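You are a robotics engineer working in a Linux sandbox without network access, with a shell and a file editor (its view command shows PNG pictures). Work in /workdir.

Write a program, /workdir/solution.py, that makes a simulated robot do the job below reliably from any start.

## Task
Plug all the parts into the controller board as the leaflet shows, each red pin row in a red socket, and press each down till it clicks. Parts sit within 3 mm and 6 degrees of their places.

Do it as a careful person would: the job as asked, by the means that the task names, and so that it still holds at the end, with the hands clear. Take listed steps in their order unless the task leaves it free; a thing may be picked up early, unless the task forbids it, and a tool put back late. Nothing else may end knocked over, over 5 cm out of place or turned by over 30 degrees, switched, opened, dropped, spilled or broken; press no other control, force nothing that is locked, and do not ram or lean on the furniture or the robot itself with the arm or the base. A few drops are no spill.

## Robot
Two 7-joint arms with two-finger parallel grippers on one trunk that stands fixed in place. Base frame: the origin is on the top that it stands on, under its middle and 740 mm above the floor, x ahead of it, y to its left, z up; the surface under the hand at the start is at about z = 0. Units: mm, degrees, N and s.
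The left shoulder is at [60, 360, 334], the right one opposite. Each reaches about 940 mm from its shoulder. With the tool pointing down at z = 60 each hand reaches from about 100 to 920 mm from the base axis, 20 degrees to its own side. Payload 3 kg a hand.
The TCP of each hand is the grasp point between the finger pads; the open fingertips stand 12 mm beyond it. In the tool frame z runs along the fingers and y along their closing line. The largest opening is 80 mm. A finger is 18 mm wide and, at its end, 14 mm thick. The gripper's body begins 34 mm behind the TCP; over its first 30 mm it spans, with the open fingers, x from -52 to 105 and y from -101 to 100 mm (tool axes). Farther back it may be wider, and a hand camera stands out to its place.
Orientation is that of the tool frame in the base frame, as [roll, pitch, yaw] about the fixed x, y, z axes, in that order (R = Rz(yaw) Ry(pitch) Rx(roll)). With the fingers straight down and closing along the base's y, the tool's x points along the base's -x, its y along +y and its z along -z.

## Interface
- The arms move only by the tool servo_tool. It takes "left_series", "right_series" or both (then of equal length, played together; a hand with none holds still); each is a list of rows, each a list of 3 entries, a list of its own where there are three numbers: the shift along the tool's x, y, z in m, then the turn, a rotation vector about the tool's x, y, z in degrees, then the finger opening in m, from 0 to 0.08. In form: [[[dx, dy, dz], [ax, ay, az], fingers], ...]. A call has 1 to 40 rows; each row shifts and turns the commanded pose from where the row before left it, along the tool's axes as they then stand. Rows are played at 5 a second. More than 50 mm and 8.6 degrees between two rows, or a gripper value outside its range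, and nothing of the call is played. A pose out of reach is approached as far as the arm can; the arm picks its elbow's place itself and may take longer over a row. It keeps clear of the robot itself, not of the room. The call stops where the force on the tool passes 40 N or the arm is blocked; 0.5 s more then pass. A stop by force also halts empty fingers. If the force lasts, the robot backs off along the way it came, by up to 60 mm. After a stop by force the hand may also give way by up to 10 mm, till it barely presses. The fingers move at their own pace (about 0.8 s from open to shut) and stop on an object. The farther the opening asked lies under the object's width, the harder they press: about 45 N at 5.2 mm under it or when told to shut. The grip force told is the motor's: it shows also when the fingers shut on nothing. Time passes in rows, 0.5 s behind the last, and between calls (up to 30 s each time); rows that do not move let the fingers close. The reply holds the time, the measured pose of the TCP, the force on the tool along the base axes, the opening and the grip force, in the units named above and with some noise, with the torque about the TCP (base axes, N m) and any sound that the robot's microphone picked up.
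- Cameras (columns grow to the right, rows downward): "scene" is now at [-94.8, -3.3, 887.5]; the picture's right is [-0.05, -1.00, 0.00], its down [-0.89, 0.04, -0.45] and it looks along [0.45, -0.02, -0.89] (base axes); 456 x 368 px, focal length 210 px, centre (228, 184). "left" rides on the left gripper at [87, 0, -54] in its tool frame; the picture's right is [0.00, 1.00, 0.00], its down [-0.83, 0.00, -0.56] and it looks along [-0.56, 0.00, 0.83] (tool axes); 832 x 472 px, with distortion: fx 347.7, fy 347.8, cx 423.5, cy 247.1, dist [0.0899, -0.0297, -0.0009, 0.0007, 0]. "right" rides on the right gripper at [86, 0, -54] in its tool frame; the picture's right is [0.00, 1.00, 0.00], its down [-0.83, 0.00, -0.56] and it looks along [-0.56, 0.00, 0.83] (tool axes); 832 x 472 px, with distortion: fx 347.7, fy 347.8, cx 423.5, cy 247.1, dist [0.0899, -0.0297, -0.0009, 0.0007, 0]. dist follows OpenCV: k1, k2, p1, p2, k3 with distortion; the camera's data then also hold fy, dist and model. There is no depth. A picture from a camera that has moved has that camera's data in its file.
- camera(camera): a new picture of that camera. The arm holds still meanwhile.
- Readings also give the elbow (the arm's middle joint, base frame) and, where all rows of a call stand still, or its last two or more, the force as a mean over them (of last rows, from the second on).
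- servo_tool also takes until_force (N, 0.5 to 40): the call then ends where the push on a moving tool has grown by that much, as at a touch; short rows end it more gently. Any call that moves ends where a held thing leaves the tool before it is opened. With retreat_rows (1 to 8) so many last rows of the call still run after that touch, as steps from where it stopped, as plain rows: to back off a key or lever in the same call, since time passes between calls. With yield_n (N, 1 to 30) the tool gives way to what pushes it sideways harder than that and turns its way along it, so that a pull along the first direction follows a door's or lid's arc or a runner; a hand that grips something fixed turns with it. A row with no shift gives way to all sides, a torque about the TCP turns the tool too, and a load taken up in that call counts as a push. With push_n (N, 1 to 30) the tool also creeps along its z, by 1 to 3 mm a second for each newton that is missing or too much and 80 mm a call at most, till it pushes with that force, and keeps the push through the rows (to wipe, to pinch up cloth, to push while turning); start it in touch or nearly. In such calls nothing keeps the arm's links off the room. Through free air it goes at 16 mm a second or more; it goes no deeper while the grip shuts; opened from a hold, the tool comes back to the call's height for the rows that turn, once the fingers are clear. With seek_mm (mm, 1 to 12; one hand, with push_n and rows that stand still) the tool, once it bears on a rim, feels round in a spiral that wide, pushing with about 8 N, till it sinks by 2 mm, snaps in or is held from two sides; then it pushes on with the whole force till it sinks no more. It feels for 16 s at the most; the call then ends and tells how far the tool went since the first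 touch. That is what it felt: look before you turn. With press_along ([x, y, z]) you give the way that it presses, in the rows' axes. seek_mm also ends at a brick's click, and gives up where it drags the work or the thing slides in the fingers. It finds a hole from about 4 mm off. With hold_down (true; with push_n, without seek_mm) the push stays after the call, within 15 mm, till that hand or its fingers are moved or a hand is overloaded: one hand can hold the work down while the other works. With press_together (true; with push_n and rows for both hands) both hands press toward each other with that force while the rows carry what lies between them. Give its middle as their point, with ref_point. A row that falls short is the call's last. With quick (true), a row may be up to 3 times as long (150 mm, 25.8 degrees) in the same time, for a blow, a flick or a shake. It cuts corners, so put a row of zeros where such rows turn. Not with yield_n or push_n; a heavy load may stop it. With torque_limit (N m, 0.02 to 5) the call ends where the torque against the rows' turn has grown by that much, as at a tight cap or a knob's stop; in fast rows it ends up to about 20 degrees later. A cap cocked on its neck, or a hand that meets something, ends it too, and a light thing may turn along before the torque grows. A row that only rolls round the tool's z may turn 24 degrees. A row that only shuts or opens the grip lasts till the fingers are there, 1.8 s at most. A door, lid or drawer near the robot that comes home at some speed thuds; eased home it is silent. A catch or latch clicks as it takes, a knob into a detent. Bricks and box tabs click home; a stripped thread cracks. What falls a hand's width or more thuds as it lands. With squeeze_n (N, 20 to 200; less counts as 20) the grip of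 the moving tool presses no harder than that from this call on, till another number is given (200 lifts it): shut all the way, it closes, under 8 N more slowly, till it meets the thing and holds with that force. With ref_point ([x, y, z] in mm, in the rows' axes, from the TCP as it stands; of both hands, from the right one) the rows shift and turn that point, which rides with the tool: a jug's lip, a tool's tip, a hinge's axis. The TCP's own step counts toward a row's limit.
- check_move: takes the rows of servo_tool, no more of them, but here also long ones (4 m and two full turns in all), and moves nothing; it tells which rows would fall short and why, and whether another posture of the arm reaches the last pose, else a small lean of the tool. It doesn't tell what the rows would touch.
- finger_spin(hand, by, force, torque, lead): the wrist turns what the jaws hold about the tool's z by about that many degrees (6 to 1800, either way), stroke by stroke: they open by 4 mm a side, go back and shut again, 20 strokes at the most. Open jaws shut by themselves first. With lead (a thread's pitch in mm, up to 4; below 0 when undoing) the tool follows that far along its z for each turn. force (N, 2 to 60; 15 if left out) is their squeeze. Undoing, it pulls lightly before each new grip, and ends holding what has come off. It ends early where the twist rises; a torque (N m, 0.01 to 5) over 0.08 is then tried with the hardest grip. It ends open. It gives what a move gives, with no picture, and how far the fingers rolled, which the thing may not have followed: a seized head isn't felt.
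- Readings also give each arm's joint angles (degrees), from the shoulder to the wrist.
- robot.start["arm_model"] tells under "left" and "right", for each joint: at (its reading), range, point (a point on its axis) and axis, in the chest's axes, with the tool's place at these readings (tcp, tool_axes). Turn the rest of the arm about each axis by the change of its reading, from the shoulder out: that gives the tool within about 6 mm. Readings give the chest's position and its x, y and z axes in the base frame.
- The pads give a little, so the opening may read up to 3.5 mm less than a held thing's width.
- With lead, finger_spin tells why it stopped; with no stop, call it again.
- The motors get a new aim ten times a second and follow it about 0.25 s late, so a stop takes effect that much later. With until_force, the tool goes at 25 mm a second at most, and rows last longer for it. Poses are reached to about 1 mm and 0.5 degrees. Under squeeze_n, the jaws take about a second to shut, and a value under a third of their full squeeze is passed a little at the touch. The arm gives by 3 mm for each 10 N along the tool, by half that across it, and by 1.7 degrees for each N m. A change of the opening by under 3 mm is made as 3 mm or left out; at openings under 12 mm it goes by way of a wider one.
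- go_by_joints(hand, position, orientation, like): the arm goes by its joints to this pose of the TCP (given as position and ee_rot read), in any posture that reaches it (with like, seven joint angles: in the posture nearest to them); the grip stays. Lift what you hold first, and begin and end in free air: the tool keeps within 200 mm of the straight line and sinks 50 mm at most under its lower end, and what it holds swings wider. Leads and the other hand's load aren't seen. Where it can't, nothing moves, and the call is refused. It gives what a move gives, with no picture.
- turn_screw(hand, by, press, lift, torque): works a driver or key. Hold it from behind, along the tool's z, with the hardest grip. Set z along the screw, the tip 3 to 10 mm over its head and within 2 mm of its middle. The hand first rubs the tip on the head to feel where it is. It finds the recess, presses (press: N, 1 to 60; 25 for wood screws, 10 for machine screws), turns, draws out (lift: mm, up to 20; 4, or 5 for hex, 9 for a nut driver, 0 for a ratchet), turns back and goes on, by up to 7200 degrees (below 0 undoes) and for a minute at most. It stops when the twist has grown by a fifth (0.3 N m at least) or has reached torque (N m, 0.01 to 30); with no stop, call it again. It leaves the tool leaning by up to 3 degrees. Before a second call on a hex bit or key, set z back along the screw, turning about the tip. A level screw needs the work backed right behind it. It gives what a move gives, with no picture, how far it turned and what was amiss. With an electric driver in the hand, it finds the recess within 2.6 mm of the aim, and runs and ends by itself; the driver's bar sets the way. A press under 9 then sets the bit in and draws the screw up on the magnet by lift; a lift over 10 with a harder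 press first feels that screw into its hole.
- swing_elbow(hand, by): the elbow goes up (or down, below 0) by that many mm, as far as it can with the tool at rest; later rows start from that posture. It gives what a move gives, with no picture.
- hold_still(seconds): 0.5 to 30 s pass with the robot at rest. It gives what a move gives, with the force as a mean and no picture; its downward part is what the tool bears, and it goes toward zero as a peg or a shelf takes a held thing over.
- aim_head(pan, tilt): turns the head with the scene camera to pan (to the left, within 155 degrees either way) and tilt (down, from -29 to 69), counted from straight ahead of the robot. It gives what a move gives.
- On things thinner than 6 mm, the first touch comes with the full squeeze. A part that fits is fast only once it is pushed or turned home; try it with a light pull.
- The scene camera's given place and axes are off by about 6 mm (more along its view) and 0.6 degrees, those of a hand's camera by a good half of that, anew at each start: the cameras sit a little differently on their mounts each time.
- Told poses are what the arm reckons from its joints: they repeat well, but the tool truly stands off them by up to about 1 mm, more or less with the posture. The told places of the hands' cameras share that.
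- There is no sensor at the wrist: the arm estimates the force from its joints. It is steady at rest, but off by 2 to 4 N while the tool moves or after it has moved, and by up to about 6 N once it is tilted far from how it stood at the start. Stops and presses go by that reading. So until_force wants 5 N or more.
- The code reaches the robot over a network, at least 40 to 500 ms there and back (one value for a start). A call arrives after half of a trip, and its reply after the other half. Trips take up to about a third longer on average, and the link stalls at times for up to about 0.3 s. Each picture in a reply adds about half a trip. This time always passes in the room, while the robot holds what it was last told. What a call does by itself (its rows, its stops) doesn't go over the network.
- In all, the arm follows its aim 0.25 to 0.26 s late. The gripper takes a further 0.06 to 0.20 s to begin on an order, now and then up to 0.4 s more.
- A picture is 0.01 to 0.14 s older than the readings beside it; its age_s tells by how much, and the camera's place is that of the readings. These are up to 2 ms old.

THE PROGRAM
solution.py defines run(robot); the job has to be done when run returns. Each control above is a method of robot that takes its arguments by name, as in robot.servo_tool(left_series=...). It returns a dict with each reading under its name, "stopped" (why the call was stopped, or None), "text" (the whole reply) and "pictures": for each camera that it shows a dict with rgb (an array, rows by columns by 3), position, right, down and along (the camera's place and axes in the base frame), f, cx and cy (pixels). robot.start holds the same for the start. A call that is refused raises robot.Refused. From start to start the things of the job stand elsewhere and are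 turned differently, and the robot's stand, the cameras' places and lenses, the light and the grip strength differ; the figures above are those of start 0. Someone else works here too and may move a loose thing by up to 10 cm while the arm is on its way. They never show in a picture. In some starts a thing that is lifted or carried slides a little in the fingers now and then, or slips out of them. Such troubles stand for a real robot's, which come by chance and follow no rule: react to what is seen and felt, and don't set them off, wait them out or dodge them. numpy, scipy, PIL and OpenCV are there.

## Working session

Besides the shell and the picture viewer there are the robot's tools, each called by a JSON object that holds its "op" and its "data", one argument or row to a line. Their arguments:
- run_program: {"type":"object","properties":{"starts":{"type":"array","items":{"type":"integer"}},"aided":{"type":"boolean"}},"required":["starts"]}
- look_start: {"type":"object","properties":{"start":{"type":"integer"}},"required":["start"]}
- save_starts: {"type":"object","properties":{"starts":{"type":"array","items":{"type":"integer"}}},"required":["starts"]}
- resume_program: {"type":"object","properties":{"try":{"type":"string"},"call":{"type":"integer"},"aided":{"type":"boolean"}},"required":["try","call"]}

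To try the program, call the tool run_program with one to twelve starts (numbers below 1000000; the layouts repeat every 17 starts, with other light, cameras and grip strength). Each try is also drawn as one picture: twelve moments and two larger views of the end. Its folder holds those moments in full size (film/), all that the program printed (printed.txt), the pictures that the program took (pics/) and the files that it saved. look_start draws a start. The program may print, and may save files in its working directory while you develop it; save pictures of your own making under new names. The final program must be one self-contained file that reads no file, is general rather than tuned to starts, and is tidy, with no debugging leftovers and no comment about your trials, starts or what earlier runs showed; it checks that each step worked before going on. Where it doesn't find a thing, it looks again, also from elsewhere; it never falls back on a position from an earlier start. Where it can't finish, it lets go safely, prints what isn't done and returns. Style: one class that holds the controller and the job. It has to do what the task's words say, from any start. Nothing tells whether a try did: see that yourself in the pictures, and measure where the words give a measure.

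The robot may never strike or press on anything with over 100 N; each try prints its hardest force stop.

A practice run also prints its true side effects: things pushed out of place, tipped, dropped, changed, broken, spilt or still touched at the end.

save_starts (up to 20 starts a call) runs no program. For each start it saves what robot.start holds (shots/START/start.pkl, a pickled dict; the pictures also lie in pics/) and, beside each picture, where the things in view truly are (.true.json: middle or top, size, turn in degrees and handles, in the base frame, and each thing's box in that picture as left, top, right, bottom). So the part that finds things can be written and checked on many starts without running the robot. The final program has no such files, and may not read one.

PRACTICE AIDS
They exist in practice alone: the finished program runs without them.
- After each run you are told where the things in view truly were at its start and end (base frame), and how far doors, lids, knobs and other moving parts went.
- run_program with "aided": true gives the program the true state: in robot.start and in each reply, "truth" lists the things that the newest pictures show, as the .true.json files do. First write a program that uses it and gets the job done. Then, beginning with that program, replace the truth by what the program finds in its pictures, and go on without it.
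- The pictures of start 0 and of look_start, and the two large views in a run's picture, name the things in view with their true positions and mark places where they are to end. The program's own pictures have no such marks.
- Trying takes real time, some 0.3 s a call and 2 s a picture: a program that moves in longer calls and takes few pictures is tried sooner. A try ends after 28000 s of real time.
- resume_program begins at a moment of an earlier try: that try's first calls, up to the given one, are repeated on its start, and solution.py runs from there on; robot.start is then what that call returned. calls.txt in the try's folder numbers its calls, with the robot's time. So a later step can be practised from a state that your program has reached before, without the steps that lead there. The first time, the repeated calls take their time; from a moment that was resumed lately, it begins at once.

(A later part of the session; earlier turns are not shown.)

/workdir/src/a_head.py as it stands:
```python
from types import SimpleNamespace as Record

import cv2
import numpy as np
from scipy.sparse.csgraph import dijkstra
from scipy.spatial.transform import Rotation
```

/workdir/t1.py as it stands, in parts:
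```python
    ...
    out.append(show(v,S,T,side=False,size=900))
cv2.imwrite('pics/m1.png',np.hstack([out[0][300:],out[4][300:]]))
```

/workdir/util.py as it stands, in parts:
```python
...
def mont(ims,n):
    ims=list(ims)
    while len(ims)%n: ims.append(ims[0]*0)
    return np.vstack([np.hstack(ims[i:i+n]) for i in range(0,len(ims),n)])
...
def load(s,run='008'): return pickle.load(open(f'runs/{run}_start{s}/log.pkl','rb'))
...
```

{"op": "run_program", "data": {
  "starts": [12,8,9,1],
  "aided": true
}}

```text
start 12: the program ran to its end; ended at 352 s after 224 calls; force stops 2, the hardest at 47 N; side effects: cb display6 is still touched; picture: runs/009_start12/film.png
truly, at the start (base frame, mm): stepper driver middle [453.0, 368.0, 9.0], turned 59.0 degrees; stepper driver middle [411.0, 240.0, 24.0], turned -90.0 degrees; stepper driver middle [468.0, 205.0, 11.0], turned -173.0 degrees; display module middle [247.0, 262.0, 22.0], turned -90.0 degrees; heater relay middle [415.0, -150.0, 28.0], turned -90.0 degrees; red fuse middle [448.0, -89.0, 12.0], turned -105.0 degrees; controller leaflet middle [618.0, 50.0, 133.0], turned -91.0 degrees; controller board middle [333.0, 40.0, 27.0], turned -90.0 degrees; controller kit board middle [333.0, 40.0, 10.0], turned -90.0 degrees
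truly, at the end (base frame, mm): stepper driver middle [377.0, 121.0, 35.0], turned -90.0 degrees; stepper driver middle [377.0, 86.0, 35.0], turned -90.0 degrees; stepper driver middle [477.0, 210.0, 9.0], turned -170.0 degrees; processor module middle [155.0, 282.0, 9.0], turned -105.0 degrees; card reader middle [414.0, -214.0, 19.0], turned 0.0 degrees; display module middle [250.0, 260.0, 84.0], turned -91.0 degrees; heater relay middle [380.0, -40.0, 41.0], turned -90.0 degrees; blue fuse middle [351.0, -192.0, 21.0], turned -117.0 degrees; long terminal plug middle [291.0, -7.0, 35.0], turned -91.0 degrees; short terminal plug middle [297.0, -216.0, 22.0], turned -90.0 degrees; menu knob middle [291.0, 30.0, 41.0], turned -90.0 degrees; controller board middle [333.0, 41.0, 27.0], turned -90.0 degrees; controller kit board middle [332.0, 41.0, 10.0], turned -90.0 degrees; controller leaflet middle [618.0, 50.0, 133.0], turned -91.0 degrees
other posture [  8.   4.  14. 138.  10.  66.  15.] [ 15.7   3.6   5.7 138.3  11.   66.1  14.7]
50 351.1 807.1692402362823

start 8: the program ran to its end; ended at 226 s after 157 calls; force stops 0; side effects: cb knob is still touched; picture: runs/009_start8/film.png
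truly, at the start (base frame, mm): stepper driver middle [452.0, 6.0, 17.0], turned 43.0 degrees; processor module middle [286.0, 190.0, 21.0], turned 180.0 degrees; display module middle [207.0, 160.0, 16.0], turned 123.0 degrees; heater relay middle [415.0, -200.0, 28.0], turned -90.0 degrees; long terminal plug middle [299.0, -203.0, 22.0], turned -90.0 degrees; controller leaflet middle [614.0, 3.0, 133.0], turned -91.0 degrees; controller board middle [333.0, -10.0, 27.0], turned -90.0 degrees; controller kit board middle [333.0, -10.0, 10.0], turned -90.0 degrees; yellow duster middle [513.0, -482.0, 23.0], its own corners [[556.0, -460.0, 1.0], [473.0, -383.0, 1.0], [529.0, -432.0, 31.0], [515.0, -568.0, 1.0]], 21% lying open
truly, at the end (base frame, mm): stepper driver middle [451.0, 7.0, 17.0], turned 43.0 degrees; stepper driver middle [377.0, 69.0, 35.0], turned -90.0 degrees; processor module middle [285.0, 190.0, 21.0], turned -180.0 degrees; display module middle [206.0, 160.0, 16.0], turned 123.0 degrees; heater relay middle [378.0, -87.0, 41.0], turned -91.0 degrees; blue fuse middle [340.0, -152.0, 12.0], turned -112.0 degrees; long terminal plug middle [299.0, -201.0, 22.0], turned -90.0 degrees; short terminal plug middle [299.0, -268.0, 22.0], turned -90.0 degrees; short terminal plug middle [150.0, -246.0, 7.0], turned -86.0 degrees; menu knob middle [245.0, -202.0, 97.0], turned -90.0 degrees; controller board middle [334.0, -11.0, 27.0], turned -90.0 degrees; controller kit board middle [333.0, -10.0, 10.0], turned -90.0 degrees; yellow duster middle [513.0, -482.0, 23.0], its own corners [[556.0, -460.0, 1.0], [473.0, -383.0, 1.0], [529.0, -432.0, 31.0], [515.0, -568.0, 1.0]], 21% lying open; controller leaflet middle [614.0, 3.0, 133.0],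 turned -91.0 degrees
other posture [ 29.   2. -14. 141.   9.  66.  10.] [ 13.8   1.5   1.7 141.    8.2  65.9  10.5]
34 225.3 438.32036876678467

start 9: the program ran to its end; ended at 208 s after 134 calls; force stops 0; side effects: cb processor4 is still touched; picture: runs/009_start9/film.png
truly, at the start (base frame, mm): stepper driver middle [388.0, 476.0, 7.0], turned 54.0 degrees; stepper driver middle [439.0, 261.0, 17.0], turned 170.0 degrees; stepper driver middle [353.0, 340.0, 24.0], turned -90.0 degrees; processor module middle [303.0, 368.0, 20.0], turned -90.0 degrees; display module middle [247.0, 362.0, 22.0], turned -90.0 degrees; heater relay middle [415.0, -50.0, 28.0], turned -90.0 degrees; red fuse middle [429.0, 156.0, 12.0], turned 35.0 degrees; blue fuse middle [480.0, 0.0, 2.0], turned 29.0 degrees; controller leaflet middle [632.0, 134.0, 133.0], turned -89.0 degrees; controller board middle [333.0, 140.0, 27.0], turned -90.0 degrees; controller kit board middle [333.0, 140.0, 10.0], turned -90.0 degrees
truly, at the end (base frame, mm): stepper driver middle [437.0, 259.0, 17.0], turned 170.0 degrees; stepper driver middle [191.0, 461.0, 9.0], turned 154.0 degrees; stepper driver middle [375.0, 219.0, 35.0], turned -90.0 degrees; processor module middle [303.0, 367.0, 88.0], turned -90.0 degrees; card reader middle [336.0, 153.0, 31.0], turned -90.0 degrees; display module middle [247.0, 362.0, 21.0], turned -90.0 degrees; heater relay middle [380.0, 59.0, 41.0], turned -90.0 degrees; red fuse middle [428.0, 154.0, 12.0], turned 35.0 degrees; long terminal plug middle [185.0, -24.0, 10.0], turned -109.0 degrees; menu knob middle [288.0, 129.0, 40.0], turned -90.0 degrees; controller board middle [330.0, 139.0, 27.0], turned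 -90.0 degrees; controller kit board middle [331.0, 139.0, 10.0], turned -90.0 degrees; controller leaflet middle [632.0, 134.0, 133.0], turned -89.0 degrees
30 207.1 455.4990191459656

start 1: the program ran to its end; ended at 184 s after 148 calls; force stops 0; side effects: cb display6 is still touched; picture: runs/009_start1/film.png
truly, at the start (base frame, mm): stepper driver middle [474.0, 311.0, 7.0], turned -151.0 degrees; processor module middle [303.0, 268.0, 20.0], turned -90.0 degrees; card reader middle [475.0, -230.0, 11.0], turned 95.0 degrees; display module middle [247.0, 262.0, 22.0], turned -90.0 degrees; heater relay middle [415.0, -150.0, 28.0], turned -90.0 degrees; red fuse middle [484.0, -90.0, 2.0], turned 44.0 degrees; controller leaflet middle [614.0, 42.0, 133.0], turned -91.0 degrees; controller board middle [333.0, 40.0, 27.0], turned -90.0 degrees; controller kit board middle [333.0, 40.0, 10.0], turned -90.0 degrees; yellow duster middle [513.0, -432.0, 23.0], its own corners [[556.0, -410.0, 1.0], [474.0, -333.0, 1.0], [529.0, -382.0, 31.0], [515.0, -518.0, 1.0]], 21% lying open
truly, at the end (base frame, mm): stepper driver middle [474.0, 311.0, 7.0], turned -151.0 degrees; stepper driver middle [376.0, 114.0, 35.0], turned -90.0 degrees; stepper driver middle [415.0, 181.0, 17.0], turned -20.0 degrees; processor module middle [304.0, 269.0, 20.0], turned -90.0 degrees; card reader middle [475.0, -230.0, 11.0], turned 95.0 degrees; display module middle [247.0, 262.0, 92.0], turned -90.0 degrees; heater relay middle [377.0, -36.0, 41.0], turned -90.0 degrees; blue fuse middle [412.0, -97.0, 12.0], turned 77.0 degrees; long terminal plug middle [291.0, -9.0, 37.0], turned -90.0 degrees; menu knob middle [291.0, 30.0,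 41.0], turned -99.0 degrees; controller board middle [333.0, 40.0, 27.0], turned -90.0 degrees; controller kit board middle [334.0, 41.0, 10.0], turned -90.0 degrees; controller leaflet middle [614.0, 42.0, 133.0], turned -91.0 degrees
other posture [ 11.   4.  11. 138.  11.  66.  15.] [ 18.2   4.1   3.4 137.9  11.   66.1  14.8]
32 183.6 413.2489914894104
```

```bash
cd /workdir; grep -v "^{" runs/009_start12/dbg.txt | cut -c1-330; cat fb.log | tail -2
```

```text
stepper driver left [4.9 5.4] [1.4 2.7]
  down t=26.8 d=[-0.1  0.2 -0.1] F=[-0.8, -0.4, 1.0] w=21.0 g=0.0 stop=None []
  shut t=28.1 d=[-0.2  0.2 -0.1] F=[-1.0, -0.3, 1.3] w=8.0 g=40.2 stop=None []
  lift t=29.8 d=[-0.3 -0.2 12. ] F=[-1.6, 0.4, 0.5] w=8.0 g=40.5 stop=None []
  over t=39.9 d=[ 0.2 -0.2 10.1] F=[-0.5, 1.2, 0.9] w=8.0 g=39.9 stop=None []
  touch t=42.1 d=[ 0.7 -0.2  7.5] F=[0.2, 1.4, 0.6] w=8.0 g=40.0 stop=stopped in row 4 (left hand): the force on the tool changed by as much as was asked; the commanded pose now lies on the row's line, as far along as the tool got ["stopped in row 4 (left hand): the force on the tool changed by as much as was asked; the commande
  seek t=46.9 d=[-0.4 -1.3  0.6] F=[1.2, 1.0, -0.4] w=8.0 g=39.8 stop=stopped in row 10 (left hand): it sank and bears again, or is held from two sides; the commanded pose is now the measured one ['the left tool went since the first touch: [-1.2, 1.1, -7.1]', 'heard: snap', 'stopped in row 10 (left hand): it sank and bears again
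  push12 t=49.0 d=[-0.3 -1.3  0.6] F=[-2.3, 2.9, 10.9] w=8.0 g=39.8 stop=None []
  push20 t=51.1 d=[-0.2 -1.1  0.5] F=[-5.1, 4.3, 20.8] w=8.0 g=40.2 stop=None []
  push30 t=53.2 d=[-0.2 -1.2 -0.9] F=[-6.5, 4.8, 27.0] w=8.0 g=40.0 stop=None []
  open t=55.6 d=[-0.4 -0.9 -1.1] F=[0.8, 0.8, 0.9] w=16.0 g=0.0 stop=None []
  -> {'name': 'stepper driver', 'centre': [377.0, 120.0, 34.0], 'size': [15.0, 20.0, 22.0], 'yaw': -90.0, 'tilt': 0, 'foot_top_z': [23.0, 46.0]} [378.  119.5  30.5]
stepper driver left [6.6 7.9] [0.5 4.1]
  down t=68.9 d=[ 0.   0.8 -0.5] F=[-1.5, 0.1, 0.5] w=21.0 g=0.0 stop=None []
  shut t=70.2 d=[-1.5 -1.6 -0.2] F=[-8.5, 2.1, 2.1] w=8.0 g=39.2 stop=None []
  lift t=72.0 d=[-1.3 -1.5  4.2] F=[0.7, 4.1, -26.5] w=8.0 g=39.8 stop=None []
  over t=78.8 d=[ 0.1  0.  10.8] F=[-1.4, 0.9, 1.9] w=8.1 g=39.7 stop=None []
  touch t=80.8 d=[-0.9  0.4  9.2] F=[-1.5, 1.3, 2.0] w=8.1 g=40.1 stop=stopped in row 3 (left hand): the force on the tool changed by as much as was asked; the commanded pose now lies on the row's line, as far along as the tool got ["stopped in row 3 (left hand): the force on the tool changed by as much as was asked; the command
  seek t=89.0 d=[-3.4 -1.2  0.7] F=[-2.4, 0.8, 3.6] w=8.0 g=39.9 stop=stopped in row 10 (left hand): it sank and bears again, or is held from two sides; the commanded pose is now the measured one ['the left tool went since the first touch: [-1.9, 2.6, -6.6]', 'heard: snap', 'stopped in row 10 (left hand): it sank and bears again
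  push12 t=91.0 d=[-3.4 -1.2  0.7] F=[-3.5, 2.5, 10.5] w=8.0 g=40.7 stop=None []
  push20 t=93.0 d=[-3.3 -1.   0.5] F=[-5.2, 3.6, 18.5] w=8.0 g=39.5 stop=None []
  push30 t=95.1 d=[-2.9 -1.  -1. ] F=[-5.7, 6.5, 28.4] w=8.0 g=39.8 stop=None []
  open t=97.8 d=[-3.  -0.7 -1. ] F=[-0.7, 0.1, 2.2] w=16.0 g=0.0 stop=None []
  -> {'name': 'stepper driver', 'centre': [377.0, 86.0, 35.0], 'size': [15.0, 20.0, 22.0], 'yaw': -90.0, 'tilt': 1, 'foot_top_z': [23.0, 46.0]} [378.   84.   30.5]
card reader right [1.3 3.5] [4.7 1. ]
  down t=113.1 d=[0.  0.  0.5] F=[-0.3, 0.1, -0.3] w=36.0 g=0.1 stop=None []
  shut t=114.5 d=[-0.7  0.1  0.7] F=[0.1, 2.6, -0.1] w=22.8 g=39.6 stop=None []
  lift t=116.1 d=[ 0.4 -2.4  3.7] F=[-1.6, 1.3, -27.3] w=22.7 g=40.1 stop=None []
  over t=129.4 d=[ 0.1  0.2 11.2] F=[0.4, 1.2, -0.4] w=0.0 g=30.9 stop=None []
  touch t=132.7 d=[-0.2  0.5  1.3] F=[-0.7, 0.2, 0.5] w=0.0 g=30.5 stop=stopped in row 9 (right hand): the force on the tool changed by as much as was asked; the commanded pose now lies on the row's line, as far along as the tool got ["stopped in row 9 (right hand): the force on the tool changed by as much as was asked; the comm
  push12 t=135.2 d=[-0.3  0.5  1.2] F=[-3.9, -3.9, 13.1] w=0.0 g=31.3 stop=None []
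  push20 t=137.2 d=[-0.3  0.6  1.1] F=[-5.7, -6.5, 20.8] w=0.0 g=31.2 stop=None []
  push30 t=139.3 d=[-0.4  0.7  1.1] F=[-8.0, -9.9, 30.9] w=0.0 g=30.5 stop=None []
  open t=142.3 d=[-0.4  0.8  1.3] F=[-0.6, 1.5, 1.1] w=31.0 g=0.0 stop=None []
display module left [9.3 8.8] [2.4 5.7]
  down t=159.0 d=[-1.7  1.7  1.4] F=[-0.4, 0.2, 2.2] w=48.0 g=0.0 stop=None []
  shut t=160.7 d=[-1.9 -0.7  1.3] F=[-5.1, 2.8, 2.3] w=34.7 g=39.8 stop=None []
  lift t=162.6 d=[ 0.5 -0.7 13.3] F=[-6.0, -10.9, -8.9] w=34.7 g=39.8 stop=None []
no way 2
heater relay right [5.9 1.1] [5.  1.3]
  down t=179.1 d=[0.3 0.5 0.1] F=[0.5, 1.3, -1.7] w=38.0 g=0.1 stop=None []
  shut t=180.3 d=[ 0.2 -0.5 -0.1] F=[0.4, 1.0, -1.6] w=25.3 g=39.8 stop=None []
  lift t=182.0 d=[-0.2  0.1 12.2] F=[0.0, 0.0, -0.3] w=25.3 g=40.5 stop=None []
  over t=190.3 d=[-0.1  0.6 10.9] F=[0.2, 0.5, -1.5] w=25.3 g=39.9 stop=None []
  touch t=192.3 d=[-0.4  0.7  8.9] F=[-0.6, 0.5, -0.2] w=25.3 g=39.7 stop=stopped in row 3 (right hand): the force on the tool changed by as much as was asked; the commanded pose now lies on the row's line, as far along as the tool got ["stopped in row 3 (right hand): the force on the tool changed by as much as was asked; the co
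  seek t=196.9 d=[2.6 0.6 1.2] F=[0.6, 1.7, 1.2] w=25.3 g=39.8 stop=stopped in row 10 (right hand): it sank and bears again, or is held from two sides; the commanded pose is now the measured one ['the right tool went since the first touch: [-0.1, -3.1, -7.6]', 'stopped in row 10 (right hand): it sank and bears again, or is held 
  push12 t=199.0 d=[2.2 0.9 1.2] F=[-1.5, -0.4, 9.5] w=25.2 g=39.3 stop=None []
  push20 t=201.0 d=[2.1 1.1 1.2] F=[-1.3, -2.1, 19.1] w=25.2 g=39.6 stop=None []
  push30 t=203.2 d=[1.9 1.3 1.1] F=[-4.3, -5.1, 29.8] w=25.2 g=39.8 stop=None []
  open t=205.9 d=[2.  1.4 1.1] F=[-0.6, 1.3, 0.6] w=33.2 g=0.0 stop=None []
  -> {'name': 'heater relay', 'centre': [379.0, -40.0, 41.0], 'size': [26.0, 26.0, 32.0], 'yaw': -90.0, 'tilt': 0, 'foot_top_z': [25.0, 57.0]} [378.  -38.5  30.5]
blue fuse right [2.8 3.5] [2.3 1.8]
  down t=219.1 d=[-0.1  0.1  3. ] F=[-6.7, -1.7, 35.1] w=18.3 g=0.1 stop=None []
  shut t=220.4 d=[0.5 0.3 3.3] F=[-10.8, 1.1, 33.5] w=13.3 g=0.0 stop=stopped in row 1 (right hand): the force on the tool passed its limit at 47 N (the readings are from after the stop); the commanded pose is now the measured one ['stops so far: 1, the hardest at 47 N', 'stopped in row 1 (right hand): the force on the tool pass
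  lift t=222.6 d=[ 0.  -0.3 11.2] F=[0.6, 0.0, -0.8] w=0.0 g=27.6 stop=None ['stops so far: 1, the hardest at 47 N']
  over t=227.5 d=[-0.1 -0.1 11. ] F=[0.4, -0.1, -0.7] w=0.0 g=27.0 stop=None ['stops so far: 1, the hardest at 47 N']
  touch t=230.8 d=[-0.4  0.4  0.9] F=[0.4, 1.2, -0.8] w=10.0 g=0.0 stop=stopped in row 10 (right hand): the force on the tool passed its limit at 40 N (the readings are from after the stop); the commanded pose is now the measured one ['stops so far: 2, the hardest at 47 N', 'stopped in row 10 (right hand): the force on the tool 
  push12 t=233.4 d=[-0.6  0.6  0.6] F=[-3.2, -3.1, 13.0] w=0.0 g=0.1 stop=None ['stops so far: 2, the hardest at 47 N']
  push20 t=235.4 d=[-0.7  0.7  0.6] F=[-5.4, -5.5, 21.4] w=0.0 g=0.0 stop=None ['stops so far: 2, the hardest at 47 N']
  push30 t=237.4 d=[-0.8  0.7  0.6] F=[-7.2, -7.8, 29.3] w=0.0 g=0.0 stop=None ['stops so far: 2, the hardest at 47 N']
  open t=239.7 d=[-0.8  0.6  0.7] F=[0.2, 0.1, 0.3] w=13.0 g=0.0 stop=None ['stops so far: 2, the hardest at 47 N']
short terminal plug right [8.2 9.6] [6.  2.2]
  down t=250.6 d=[0.  0.1 0. ] F=[1.2, 0.7, -0.4] w=25.0 g=0.1 stop=None ['stops so far: 2, the hardest at 47 N']
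  shut t=252.2 d=[-0.2  0.  -0.1] F=[0.5, 0.3, -0.1] w=12.1 g=40.2 stop=None ['stops so far: 2, the hardest at 47 N']
  lift t=253.8 d=[ 0.3  0.2 11.8] F=[-1.3, 0.6, -0.3] w=12.1 g=39.7 stop=None ['stops so far: 2, the hardest at 47 N']
no way 2
long terminal plug right [8.2 7.1] [7.  3.2]
  down t=267.4 d=[-0.1 -0.2  0. ] F=[0.4, 2.6, -1.4] w=25.1 g=0.0 stop=None ['stops so far: 2, the hardest at 47 N']
  shut t=268.9 d=[ 0.8 -0.2  0.2] F=[-1.0, 1.6, -1.4] w=12.1 g=40.6 stop=None ['stops so far: 2, the hardest at 47 N']
  lift t=270.6 d=[-0.2 -0.4 12. ] F=[0.0, 1.1, -1.8] w=12.1 g=40.4 stop=None ['stops so far: 2, the hardest at 47 N']
  over t=279.6 d=[-0.1 -0.2 10.7] F=[0.3, 0.1, 0.7] w=12.0 g=39.5 stop=None ['stops so far: 2, the hardest at 47 N']
  touch t=282.3 d=[-0.5  0.   6.8] F=[1.4, 2.0, 0.6] w=12.0 g=40.0 stop=stopped in row 6 (right hand): the force on the tool changed by as much as was asked; the commanded pose now lies on the row's line, as far along as the tool got ['stops so far: 2, the hardest at 47 N', "stopped in row 6 (right hand): the force on the tool c
  seek t=291.2 d=[2.  0.6 1.5] F=[-1.0, 1.2, 2.1] w=12.0 g=40.1 stop=stopped in row 10 (right hand): it sank and bears again, or is held from two sides; the commanded pose is now the measured one ['the right tool went since the first touch: [0.5, -2.5, -5.3]', 'heard: snap', 'stops so far: 2, the hardest at 47 N', 'stopped in ro
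  push12 t=293.3 d=[2.  0.7 1.5] F=[-2.6, -0.8, 12.4] w=12.0 g=40.3 stop=None ['stops so far: 2, the hardest at 47 N']
  push20 t=295.4 d=[1.9 0.8 1.4] F=[-4.4, -3.1, 20.8] w=12.0 g=40.0 stop=None ['stops so far: 2, the hardest at 47 N']
  push30 t=297.4 d=[1.6 0.9 1.2] F=[-5.9, -5.7, 29.2] w=12.0 g=39.9 stop=None ['stops so far: 2, the hardest at 47 N']
  open t=300.5 d=[1.6 0.7 1.4] F=[0.5, 1.5, 0.5] w=20.0 g=0.1 stop=None ['stops so far: 2, the hardest at 47 N']
  -> {'name': 'long terminal plug', 'centre': [291.0, -7.0, 35.0], 'size': [30.0, 13.0, 20.0], 'yaw': -90.0, 'tilt': 0, 'foot_top_z': [25.0, 45.0]} [290.5  -9.5  30.5]
menu knob right [8.3 8.9] [2.3 1.9]
  down t=314.7 d=[0.1 0.8 0.1] F=[0.3, 2.2, -1.0] w=31.0 g=0.0 stop=None ['stops so far: 2, the hardest at 47 N']
  shut t=315.9 d=[0.1 0.8 0.1] F=[0.5, 2.1, -0.8] w=19.1 g=40.1 stop=None ['stops so far: 2, the hardest at 47 N']
  lift t=317.9 d=[ 0.1  0.  12.1] F=[0.1, 1.8, -2.2] w=19.1 g=40.2 stop=None ['stops so far: 2, the hardest at 47 N']
  over t=328.3 d=[-0.3  0.  16.8] F=[0.9, -0.2, -0.3] w=19.1 g=40.0 stop=None ['stops so far: 2, the hardest at 47 N']
  touch t=330.9 d=[-0.1 -0.1 11.8] F=[-0.3, 0.1, 1.4] w=19.1 g=40.6 stop=stopped in row 6 (right hand): the force on the tool changed by as much as was asked; the commanded pose now lies on the row's line, as far along as the tool got ['stops so far: 2, the hardest at 47 N', "stopped in row 6 (right hand): the force on the tool 
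  seek t=340.6 d=[-3.3  1.4  8.1] F=[0.1, 2.0, 2.2] w=19.1 g=40.1 stop=stopped in row 10 (right hand): it sank and bears again, or is held from two sides; the commanded pose is now the measured one ['the right tool went since the first touch: [1.4, 3.2, -4.0]', 'stops so far: 2, the hardest at 47 N', 'stopped in row 10 (right ha
  push12 t=342.6 d=[-3.5  1.4  7.7] F=[-1.9, 0.3, 13.2] w=19.1 g=39.9 stop=None ['stops so far: 2, the hardest at 47 N']
  push20 t=344.9 d=[-3.8  1.1  7. ] F=[-0.6, -1.5, 20.3] w=19.0 g=40.3 stop=None ['stops so far: 2, the hardest at 47 N']
  push30 t=346.9 d=[-3.9  1.1  6.7] F=[-2.3, -2.3, 30.2] w=19.0 g=40.0 stop=None ['stops so far: 2, the hardest at 47 N']
  open t=349.7 d=[-4.2  0.8  7.2] F=[0.9, 0.1, -1.0] w=26.1 g=0.2 stop=None ['stops so far: 2, the hardest at 47 N']
  -> {'name': 'menu knob', 'centre': [291.0, 30.0, 41.0], 'size': [20.0, 19.0, 16.0], 'yaw': -90.0, 'tilt': 0, 'foot_top_z': [33.0, 49.0]} [290.5  29.   31. ]
0 0.4419 max step 0.35
zc=15.61(0.01) px=207.3(0.01) py=134.21(0.01) zs=30.0(0.01) zr=29.29(0.02) zf=29.92(0.01) zt=29.38(0.01) sw=5.31(0.01) sl=23.22(0.01) cl=41.66(0.03) rw=6.83(0.02) rl=22.15(0.02) fw=7.3(0.01) fl=20.92(0.02) tw=12.25(0.01) tl=19.43(0.01) tl2=34.72(0.02) d0=-79.95(0.01) d1=-44.35(0.01) d2=-8.81(0.01) d3=26.77(0.01) dy=45.04(0.01) dr=6.56(0.00) rx=78.19(0.01) ry=45.07(0.01) rr=8.35(0.01) cx=-67.86(0.01) cy=5.29(0.01) cr=7.74(0.00) kx=-12.96(0.01) ky=5.28(0.01) kr=11.61(0.01) f0=23.5(0.01) f1=51.73(0.01) fy=5.07(0.01) hx=85.91(0.01) hy=4.95(0.01) sx=-49.52(0.01) sy=-39.37(0.01) sr=37.6(0.01) ex=11.28(0.01) ey=-42.41(0.01) ew=11.79(0.01) ez=29.58(0.02) sd=5.78(0.02) sz=41.49(0.05) mx=49.59(0.01) my=-42.53(0.01) wx=85.99(0.01) wy=-42.46(0.01) wall=2.31(0.01) hw=3.1(0.01)
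```

```bash
cd /workdir; cat > sh.py <<'E'
import sys,re
for f in sys.argv[1:]:
    print('==',f)
    for l in open(f):
        if l.startswith('{') : 
            t=eval(l); print('T',t['name'][:14],t['centre'],t['yaw'],t['tilt'],t['foot_top_z']); continue
        if re.match(r'  (down|open|push12|push20)',l) and 'heard' not in l: continue
        l=re.sub(r'stop=stopped in row \d+ \(\w+ hand\): (.{0,30})[^\[]*',r'STOP \1 ',l.rstrip())
        l=re.sub(r"""['"]stopped in.*""",'',l); l=re.sub(r"'stops so far[^']*',?",'',l); l=l.replace('stop=None','').replace('[]','').replace(' tool went since the first touch','')
        print(l[:200])
E
python3 sh.py runs/009_start{8,9,1}/dbg.txt
```

```text
== runs/009_start8/dbg.txt
T stepper driver [184.0, 290.0, 7.0] 44.0 105 [-3.0, 18.0]
T stepper driver [353.0, 338.0, 7.0] 121.0 105 [-3.0, 18.0]
T stepper driver [353.0, 190.0, 24.0] -90.0 0 [13.0, 35.0]
T processor modu [286.0, 190.0, 21.0] 180.0 0 [14.0, 28.0]
T card reader [415.0, -265.0, 19.0] 0.0 0 [13.0, 25.0]
T display module [207.0, 160.0, 16.0] 123.0 20 [-3.0, 35.0]
T heater relay [415.0, -200.0, 28.0] -90.0 0 [12.0, 44.0]
T red fuse [449.0, -150.0, 12.0] -88.0 87 [9.0, 16.0]
T long terminal  [299.0, -203.0, 22.0] -90.0 0 [12.0, 32.0]
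T short terminal [299.0, -268.0, 22.0] -90.0 0 [12.0, 32.0]
T short terminal [150.0, -246.0, 7.0] -86.0 90 [0.0, 13.0]
T menu knob [245.0, -202.0, 27.0] -90.0 0 [19.0, 35.0]
stepper driver left [2.6 4.6] [1.4 2.7]
  shut t=20.0 d=[-0.1 -0.2  0.1] F=[-1.1, -1.2, 2.1] w=8.0 g=28.0  
  lift t=21.9 d=[ 0.   0.2 13. ] F=[-1.7, 1.0, 1.0] w=8.0 g=28.3  
  over t=30.2 d=[-0.6  0.2 10.8] F=[0.1, 0.7, 1.1] w=8.0 g=27.9  
  touch t=32.3 d=[-0.4  0.4  7.9] F=[1.2, 0.7, 2.6] w=8.0 g=28.0 STOP the force on the tool changed  [
  seek t=37.9 d=[-0.3 -2.   0.4] F=[-0.1, 0.7, 2.4] w=8.0 g=27.7 STOP it sank and bears again, or is ['the left: [-2.4, 0.0, -7.4]', 'heard: snap', 
  push30 t=44.0 d=[ 0.2 -1.4 -1.4] F=[-6.4, 7.3, 30.3] w=8.0 g=28.0  
  -> {'name': 'stepper driver', 'centre': [377.0, 69.0, 34.0], 'size': [15.0, 20.0, 22.0], 'yaw': -90.0, 'tilt': 0, 'foot_top_z': [23.0, 45.0]} [378.   69.5  30.5]
card reader right [1.1 3.5] [4.9 1. ]
  shut t=63.4 d=[ 0.  -0.1 -0.3] F=[0.6, -1.6, -0.2] w=22.8 g=28.1  
  lift t=65.2 d=[-0.3 -0.1 12.4] F=[0.4, -0.1, -0.1] w=0.0 g=22.3 STOP the held thing left the tool;  [
  over t=78.7 d=[-0.4  0.  10.6] F=[-0.8, 0.0, -0.9] w=0.0 g=21.8  
  touch t=82.0 d=[-0.2  0.1  1.4] F=[0.8, -0.9, 0.3] w=0.0 g=21.8 STOP the force on the tool changed  [
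  push30 t=88.7 d=[-0.5  0.4  1.2] F=[-7.5, -9.1, 31.5] w=0.0 g=22.1  
processor module left [9.  7.8] [2.  5.8]
  shut t=110.8 d=[-0.1  0.7  0.4] F=[-1.2, 0.0, -1.7] w=17.1 g=27.7  
  lift t=112.5 d=[ 0.3 -0.2 12.3] F=[-1.0, 1.2, 0.1] w=0.0 g=21.0 STOP the held thing left the tool;  [
  over t=123.8 d=[-0.3  0.3 11.3] F=[0.0, -0.4, -0.1] w=0.0 g=21.1  
  touch t=126.9 d=[-0.1  0.1  1.2] F=[-1.0, 1.3, 1.4] w=0.0 g=21.0 STOP the force on the tool changed  [
  push30 t=133.4 d=[0.1 0.4 0.8] F=[-7.4, 8.4, 29.3] w=0.0 g=20.7  
heater relay right [5.8 1.2] [5.5 1.3]
  shut t=149.7 d=[0.  0.2 0.5] F=[-0.4, -1.0, 2.3] w=25.5 g=27.5  
  lift t=151.5 d=[-0.4  0.3 12.2] F=[0.9, -0.5, -0.9] w=25.5 g=27.9  
  over t=157.4 d=[ 0.2 -0.1 10.9] F=[1.6, 0.5, -1.0] w=25.5 g=28.2  
  touch t=159.4 d=[-0.7  0.   9.4] F=[-0.1, 1.5, 1.1] w=25.5 g=28.0 STOP the force on the tool changed  [
  seek t=166.3 d=[-1.5 -0.4  2.4] F=[-0.1, 1.7, 0.9] w=25.5 g=27.8 STOP it sank and bears again, or is ['the right: [-0.5, 0.7, -6.8]', 'heard: snap', 
  push30 t=172.3 d=[-2.1  0.   1.7] F=[-8.8, -3.8, 29.3] w=25.5 g=27.9  
  -> {'name': 'heater relay', 'centre': [378.0, -87.0, 41.0], 'size': [26.0, 26.0, 32.0], 'yaw': -91.0, 'tilt': 0, 'foot_top_z': [25.0, 57.0]} [378.  -88.5  30.5]
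short terminal plug right [8.8 9.1] [5.3 0.3]
  shut t=187.5 d=[ 0.  -0.1  0.2] F=[0.9, -1.1, 0.3] w=12.2 g=27.8  
  lift t=189.3 d=[ 0.2 -0.2 11.8] F=[1.3, -1.4, -1.2] w=12.2 g=27.4  
no way 2
long terminal plug right [10.3  7.1] [7.5 3.2]
  shut t=205.6 d=[ 0.  -0.4  0.2] F=[0.2, 1.7, 0.1] w=12.2 g=28.0  
  lift t=207.4 d=[ 0.   0.5 12.7] F=[0.9, -0.3, -0.5] w=12.2 g=28.1  
no way 2
menu knob right [11.8  9.4] [3.2 4.7]
  shut t=220.3 d=[-0.2  0.   0.1] F=[0.5, -0.1, -0.1] w=19.2 g=28.0  
  lift t=222.0 d=[ 0.1 -0.2 12.2] F=[-0.5, 0.1, -0.3] w=19.2 g=28.0  
no way 2
== runs/009_start9/dbg.txt
T stepper driver [388.0, 476.0, 7.0] 54.0 105 [-3.0, 18.0]
T stepper driver [191.0, 461.0, 9.0] 154.0 109 [-4.0, 23.0]
T stepper driver [353.0, 340.0, 24.0] -90.0 0 [13.0, 35.0]
T processor modu [303.0, 368.0, 20.0] -90.0 0 [13.0, 27.0]
T card reader [415.0, -115.0, 19.0] 0.0 0 [13.0, 25.0]
T display module [247.0, 362.0, 22.0] -90.0 0 [13.0, 30.0]
T heater relay [415.0, -50.0, 28.0] -90.0 0 [12.0, 44.0]
T blue fuse [480.0, 0.0, 2.0] 29.0 87 [-1.0, 6.0]
T long terminal  [185.0, -24.0, 10.0] -109.0 180 [0.0, 20.0]
T short terminal [375.0, -180.0, 7.0] -135.0 90 [0.0, 13.0]
T short terminal [149.0, -200.0, 7.0] -133.0 90 [0.0, 13.0]
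T menu knob [245.0, -52.0, 27.0] -90.0 0 [19.0, 35.0]
stepper driver left [7.  7.6] [2.2 4.1]
  shut t=27.3 d=[ 0.1 -0.2  0.3] F=[1.2, -3.0, 1.2] w=8.2 g=34.9  
  lift t=29.2 d=[-0.6  0.1 12.1] F=[0.0, -1.5, -0.8] w=8.2 g=35.3  
  over t=38.7 d=[-0.1 -0.2 10.6] F=[0.2, -0.3, 0.3] w=8.2 g=35.2  
  touch t=40.9 d=[0.2 0.  8.1] F=[-0.4, 0.2, 2.2] w=8.2 g=35.1 STOP the force on the tool changed  [
  seek t=47.1 d=[ 0.3 -1.4  0.7] F=[0.3, -1.2, -1.1] w=8.2 g=35.4 STOP it sank and bears again, or is ['the left: [-1.6, 0.1, -7.2]', 'heard: snap', 
  push30 t=53.1 d=[ 0.  -1.1 -0.6] F=[-4.7, 1.7, 26.9] w=8.2 g=34.7  
  -> {'name': 'stepper driver', 'centre': [377.0, 219.0, 34.0], 'size': [15.0, 20.0, 22.0], 'yaw': -90.0, 'tilt': 0, 'foot_top_z': [23.0, 45.0]} [378.  219.5  30.5]
card reader right [1.  3.1] [4.5 0.9]
  shut t=69.0 d=[-0.9  0.1 -0.3] F=[0.6, 3.3, 1.1] w=22.9 g=34.8  
  lift t=70.6 d=[ 0.6 -4.1  1.2] F=[-0.8, 2.9, -27.5] w=22.9 g=34.7  
  over t=82.8 d=[ 0.   0.  11.2] F=[0.3, 0.1, 0.2] w=22.9 g=35.2  
  touch t=85.0 d=[0.1 0.  8.7] F=[0.6, 0.1, 0.1] w=22.9 g=35.2 STOP the force on the tool changed  [
  seek t=91.8 d=[-1.  -3.2  1.1] F=[-0.7, 0.0, 0.7] w=22.9 g=35.5 STOP it sank and bears again, or is ['the right: [-3.1, 1.0, -7.3]', 'heard: snap', 
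  push30 t=97.8 d=[-1.5 -2.9  1. ] F=[-7.3, -12.9, 30.7] w=22.9 g=34.7  
  -> {'name': 'card reader', 'centre': [336.0, 153.0, 31.0], 'size': [26.0, 24.0, 12.0], 'yaw': -90.0, 'tilt': 3, 'foot_top_z': [24.0, 39.0]} [338.3 153.   30.5]
processor module left [8.6 8.7] [5.4 5.8]
  shut t=117.0 d=[ 0.  -0.7 -0.6] F=[-0.5, -0.6, 3.9] w=17.0 g=34.8  
  lift t=119.8 d=[ 0.1  0.5 12.3] F=[0.5, -1.8, -0.4] w=17.0 g=35.0  
no way 2
display module left [inf inf] [6.8 8.8]
heater relay right [5.6 1.2] [4.6 1.5]
  shut t=137.2 d=[-0.6 -2.   0.2] F=[-4.0, 0.2, 1.8] w=25.2 g=35.1  
  lift t=138.8 d=[-0.2  0.  12.3] F=[-0.2, 1.3, -1.1] w=25.2 g=34.9  
  over t=148.4 d=[-0.5 -0.3 11.7] F=[0.6, 0.2, -1.1] w=25.2 g=34.8  
  touch t=150.6 d=[-0.5  0.3  8.8] F=[-0.5, 0.7, 0.6] w=25.2 g=34.6 STOP the force on the tool changed  [
  seek t=155.5 d=[1.2 2.1 1.3] F=[-0.5, -0.6, 0.2] w=25.2 g=34.7 STOP it sank and bears again, or is ['the right: [1.6, -2.3, -7.6]', 
  push30 t=161.6 d=[0.4 2.6 1.2] F=[-5.9, -8.1, 30.1] w=25.2 g=35.0  
  -> {'name': 'heater relay', 'centre': [380.0, 59.0, 41.0], 'size': [26.0, 26.0, 32.0], 'yaw': -90.0, 'tilt': 0, 'foot_top_z': [25.0, 57.0]} [378.   61.5  30.5]
menu knob right [3.1 3.2] [2.4 1.9]
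  shut t=179.0 d=[0.1 0.1 0. ] F=[-0.5, 0.1, -0.6] w=19.1 g=35.2  
  lift t=180.7 d=[ 0.1  0.  11.8] F=[-0.3, 0.9, -1.5] w=19.1 g=35.5  
  over t=189.5 d=[-0.2 -0.2 15.8] F=[0.3, -0.4, -0.6] w=19.1 g=34.9  
  touch t=191.9 d=[-0.4 -0.4 11.4] F=[0.5, -0.3, 0.6] w=19.1 g=34.9 STOP the force on the tool changed  [
  seek t=196.8 d=[-0.6  1.4  0.3] F=[-1.4, 1.9, 0.4] w=19.1 g=35.4 STOP it sank and bears again, or is ['the right: [1.5, -0.3, -11.0]', 'heard: snap', 
  push30 t=202.8 d=[-1.2  1.7 -0.3] F=[-7.1, -10.2, 30.2] w=19.1 g=35.0  
  -> {'name': 'menu knob', 'centre': [288.0, 129.0, 40.0], 'size': [20.0, 19.0, 16.0], 'yaw': -90.0, 'tilt': 0, 'foot_top_z': [32.0, 48.0]} [290.5 129.   31. ]
== runs/009_start1/dbg.txt
T stepper driver [474.0, 311.0, 7.0] -151.0 105 [-3.0, 18.0]
T stepper driver [411.0, 240.0, 24.0] -90.0 0 [13.0, 35.0]
T stepper driver [248.0, 352.0, 12.0] 96.0 58 [-1.0, 24.0]
T stepper driver [414.0, 181.0, 17.0] -20.0 105 [7.0, 28.0]
T processor modu [303.0, 268.0, 20.0] -90.0 0 [13.0, 27.0]
T card reader [475.0, -230.0, 11.0] 95.0 72 [-3.0, 24.0]
T display module [247.0, 262.0, 22.0] -90.0 0 [13.0, 30.0]
T heater relay [415.0, -150.0, 28.0] -90.0 0 [12.0, 44.0]
T red fuse [484.0, -90.0, 2.0] 44.0 87 [-1.0, 6.0]
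T blue fuse [412.0, -98.0, 12.0] 78.0 87 [9.0, 16.0]
T long terminal  [299.0, -153.0, 22.0] -90.0 0 [12.0, 32.0]
T short terminal [327.0, -306.0, 7.0] -34.0 90 [0.0, 13.0]
T short terminal [153.0, -186.0, 7.0] -50.0 90 [0.0, 13.0]
T menu knob [245.0, -152.0, 27.0] -90.0 0 [19.0, 35.0]
stepper driver left [4.9 5.4] [1.4 2.7]
  shut t=21.5 d=[-0.1 -0.3  0.3] F=[0.5, 0.6, -1.8] w=8.1 g=43.8  
  lift t=22.9 d=[-0.6 -0.1 11.7] F=[-0.7, 0.1, -2.7] w=8.1 g=44.1  
  over t=31.1 d=[ 1.1  0.7 10.8] F=[-0.5, -1.2, -0.9] w=8.1 g=44.3  
  touch t=32.8 d=[0.3 0.7 8.1] F=[0.2, -0.7, -0.7] w=8.1 g=44.6 STOP the force on the tool changed  [
  seek t=36.8 d=[2.1 0.1 2.4] F=[-0.5, -0.4, -1.9] w=8.1 g=43.9 STOP it sank and bears again, or is ['the left: [-0.9, -1.6, -6.0]', 
  push30 t=42.1 d=[2.5 0.6 2.2] F=[-8.5, 4.3, 31.7] w=8.1 g=43.9  
  -> {'name': 'stepper driver', 'centre': [378.0, 117.0, 37.0], 'size': [15.0, 20.0, 22.0], 'yaw': -90.0, 'tilt': 0, 'foot_top_z': [26.0, 48.0]} [378.  119.5  30.5]
processor module left [8.8 8.9] [2.2 5.5]
  shut t=56.8 d=[ 0.3 -1.2  0. ] F=[-2.7, -0.5, -1.3] w=16.8 g=44.6  
  lift t=58.2 d=[ 0.5  0.6 13. ] F=[-0.9, 0.5, 0.0] w=17.1 g=44.2  
no way 2
display module left [ 8.3 10.2] [3.7 7.9]
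  shut t=71.8 d=[ 0.1 -1.1 -0.4] F=[-1.4, 0.0, -0.7] w=34.7 g=44.1  
  lift t=73.3 d=[ 0.9 -0.2 11.8] F=[-0.6, -0.3, -0.4] w=34.7 g=43.6  
no way 2
heater relay right [5.8 1.2] [5.6 1.3]
  shut t=85.9 d=[ 0.  -0.1  0.3] F=[1.8, -0.3, 2.5] w=25.2 g=44.0  
  lift t=87.5 d=[ 0.2  0.1 11.9] F=[1.5, -1.0, 2.0] w=25.2 g=44.2  
  over t=91.9 d=[-0.1  0.  10.9] F=[-0.2, -0.4, 2.6] w=25.2 g=43.8  
  touch t=93.3 d=[-0.2  0.1  9.6] F=[0.3, 0.1, 2.5] w=25.2 g=43.6 STOP the force on the tool changed  [
  seek t=97.5 d=[-1.8  0.3  1.8] F=[-0.4, -2.0, 3.2] w=25.2 g=44.2 STOP it sank and bears again, or is ['the right: [0.0, 1.6, -7.5]', 'heard: snap', 
  push30 t=102.9 d=[-2.3  0.7  1.7] F=[-7.3, -8.8, 29.2] w=25.2 g=44.0  
  -> {'name': 'heater relay', 'centre': [378.0, -36.0, 41.0], 'size': [26.0, 26.0, 32.0], 'yaw': -90.0, 'tilt': 0, 'foot_top_z': [25.0, 57.0]} [378.  -38.5  30.5]
long terminal plug right [6.3 4.3] [4.3 0.4]
  shut t=113.8 d=[0.3 0.  0.1] F=[1.2, 1.4, 2.2] w=12.0 g=44.1  
  lift t=115.2 d=[ 0.4  0.1 12.3] F=[-0.1, -0.7, 1.0] w=12.0 g=44.3  
  over t=122.0 d=[-0.1 -0.1 11.1] F=[1.6, 0.6, 1.8] w=12.0 g=43.6  
  touch t=123.7 d=[-0.1  0.4  7.3] F=[1.2, 0.6, 1.2] w=12.0 g=43.8 STOP the force on the tool changed  [
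  seek t=127.5 d=[-0.6  0.3  1.2] F=[-1.6, -0.8, 3.0] w=12.0 g=44.6 STOP it sank and bears again, or is ['the right: [-0.2, 0.4, -5.6]', 'heard: snap', 
  push30 t=132.9 d=[-0.9  0.5  1. ] F=[-6.5, -8.1, 30.6] w=12.0 g=43.8  
  -> {'name': 'long terminal plug', 'centre': [291.0, -7.0, 35.0], 'size': [30.0, 13.0, 20.0], 'yaw': -90.0, 'tilt': 0, 'foot_top_z': [25.0, 45.0]} [290.5  -9.5  30.5]
menu knob right [8.1 9.1] [2.2 2.1]
  shut t=146.6 d=[-0.9 -0.5 -0.3] F=[0.5, -0.5, 2.0] w=19.0 g=44.1  
  lift t=148.2 d=[ 0.   0.  11.6] F=[-0.8, 0.8, 1.3] w=19.0 g=44.2  
  over t=156.5 d=[-0.4  0.  15.7] F=[0.1, -0.4, 2.3] w=19.0 g=43.9  
  touch t=158.3 d=[-0.9  0.1 11.3] F=[1.5, 0.3, 1.9] w=19.0 g=44.0 STOP the force on the tool changed  [
  seek t=175.0 d=[-1.9 -0.2  1.4] F=[1.9, 0.6, 5.2] w=19.0 g=44.2 STOP it sank and bears again, or is ['the right: [-0.4, 0.7, -9.9]', 
  push30 t=180.3 d=[-2.1 -0.1  0.9] F=[-2.5, -5.7, 30.1] w=19.0 g=43.9  
  -> {'name': 'menu knob', 'centre': [291.0, 30.0, 41.0], 'size': [20.0, 19.0, 16.0], 'yaw': -99.0, 'tilt': 0, 'foot_top_z': [33.0, 49.0]} [290.5  29.   31. ]
```

```bash
cd /workdir; python3 - <<'E'
from util import *
ims=[]
for s in (8,9,12):
    D=load(s,'009')
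    for i,l in enumerate(D['log']):
        if l['kind'] in('pre','held','over','pushed') and l['name'].startswith(('card','proc')) or (s==12 and l['kind'] in('pre','held') and l['name'].startswith('blue')):
            im=l['pic']['rgb'][190:440,270:580][::-1,::-1,::-1].copy()
            cv2.putText(im,f'{s}.{i} {l["kind"]} {l["name"][:5]}',(2,12),0,.5,(0,255,255)); ims.append(im)
cv2.imwrite('pics/m1.png',mont(ims,6))
E
cat fb.log | tail -1
```

```text
zc=15.61(0.01) px=207.3(0.01) py=134.21(0.01) zs=30.0(0.01) zr=29.29(0.02) zf=29.92(0.01) zt=29.38(0.01) sw=5.31(0.01) sl=23.22(0.01) cl=41.66(0.03) rw=6.83(0.02) rl=22.15(0.02) fw=7.3(0.01) fl=20.92(0.02) tw=12.25(0.01) tl=19.43(0.01) tl2=34.72(0.02) d0=-79.95(0.01) d1=-44.35(0.01) d2=-8.81(0.01) d3=26.77(0.01) dy=45.04(0.01) dr=6.56(0.00) rx=78.19(0.01) ry=45.07(0.01) rr=8.35(0.01) cx=-67.86(0.01) cy=5.29(0.01) cr=7.74(0.00) kx=-12.96(0.01) ky=5.28(0.01) kr=11.61(0.01) f0=23.5(0.01) f1=51.73(0.01) fy=5.07(0.01) hx=85.91(0.01) hy=4.95(0.01) sx=-49.52(0.01) sy=-39.37(0.01) sr=37.6(0.01) ex=11.28(0.01) ey=-42.41(0.01) ew=11.79(0.01) ez=29.58(0.02) sd=5.78(0.02) sz=41.49(0.05) mx=49.59(0.01) my=-42.53(0.01) wx=85.99(0.01) wy=-42.46(0.01) wall=2.31(0.01) hw=3.1(0.01)
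```

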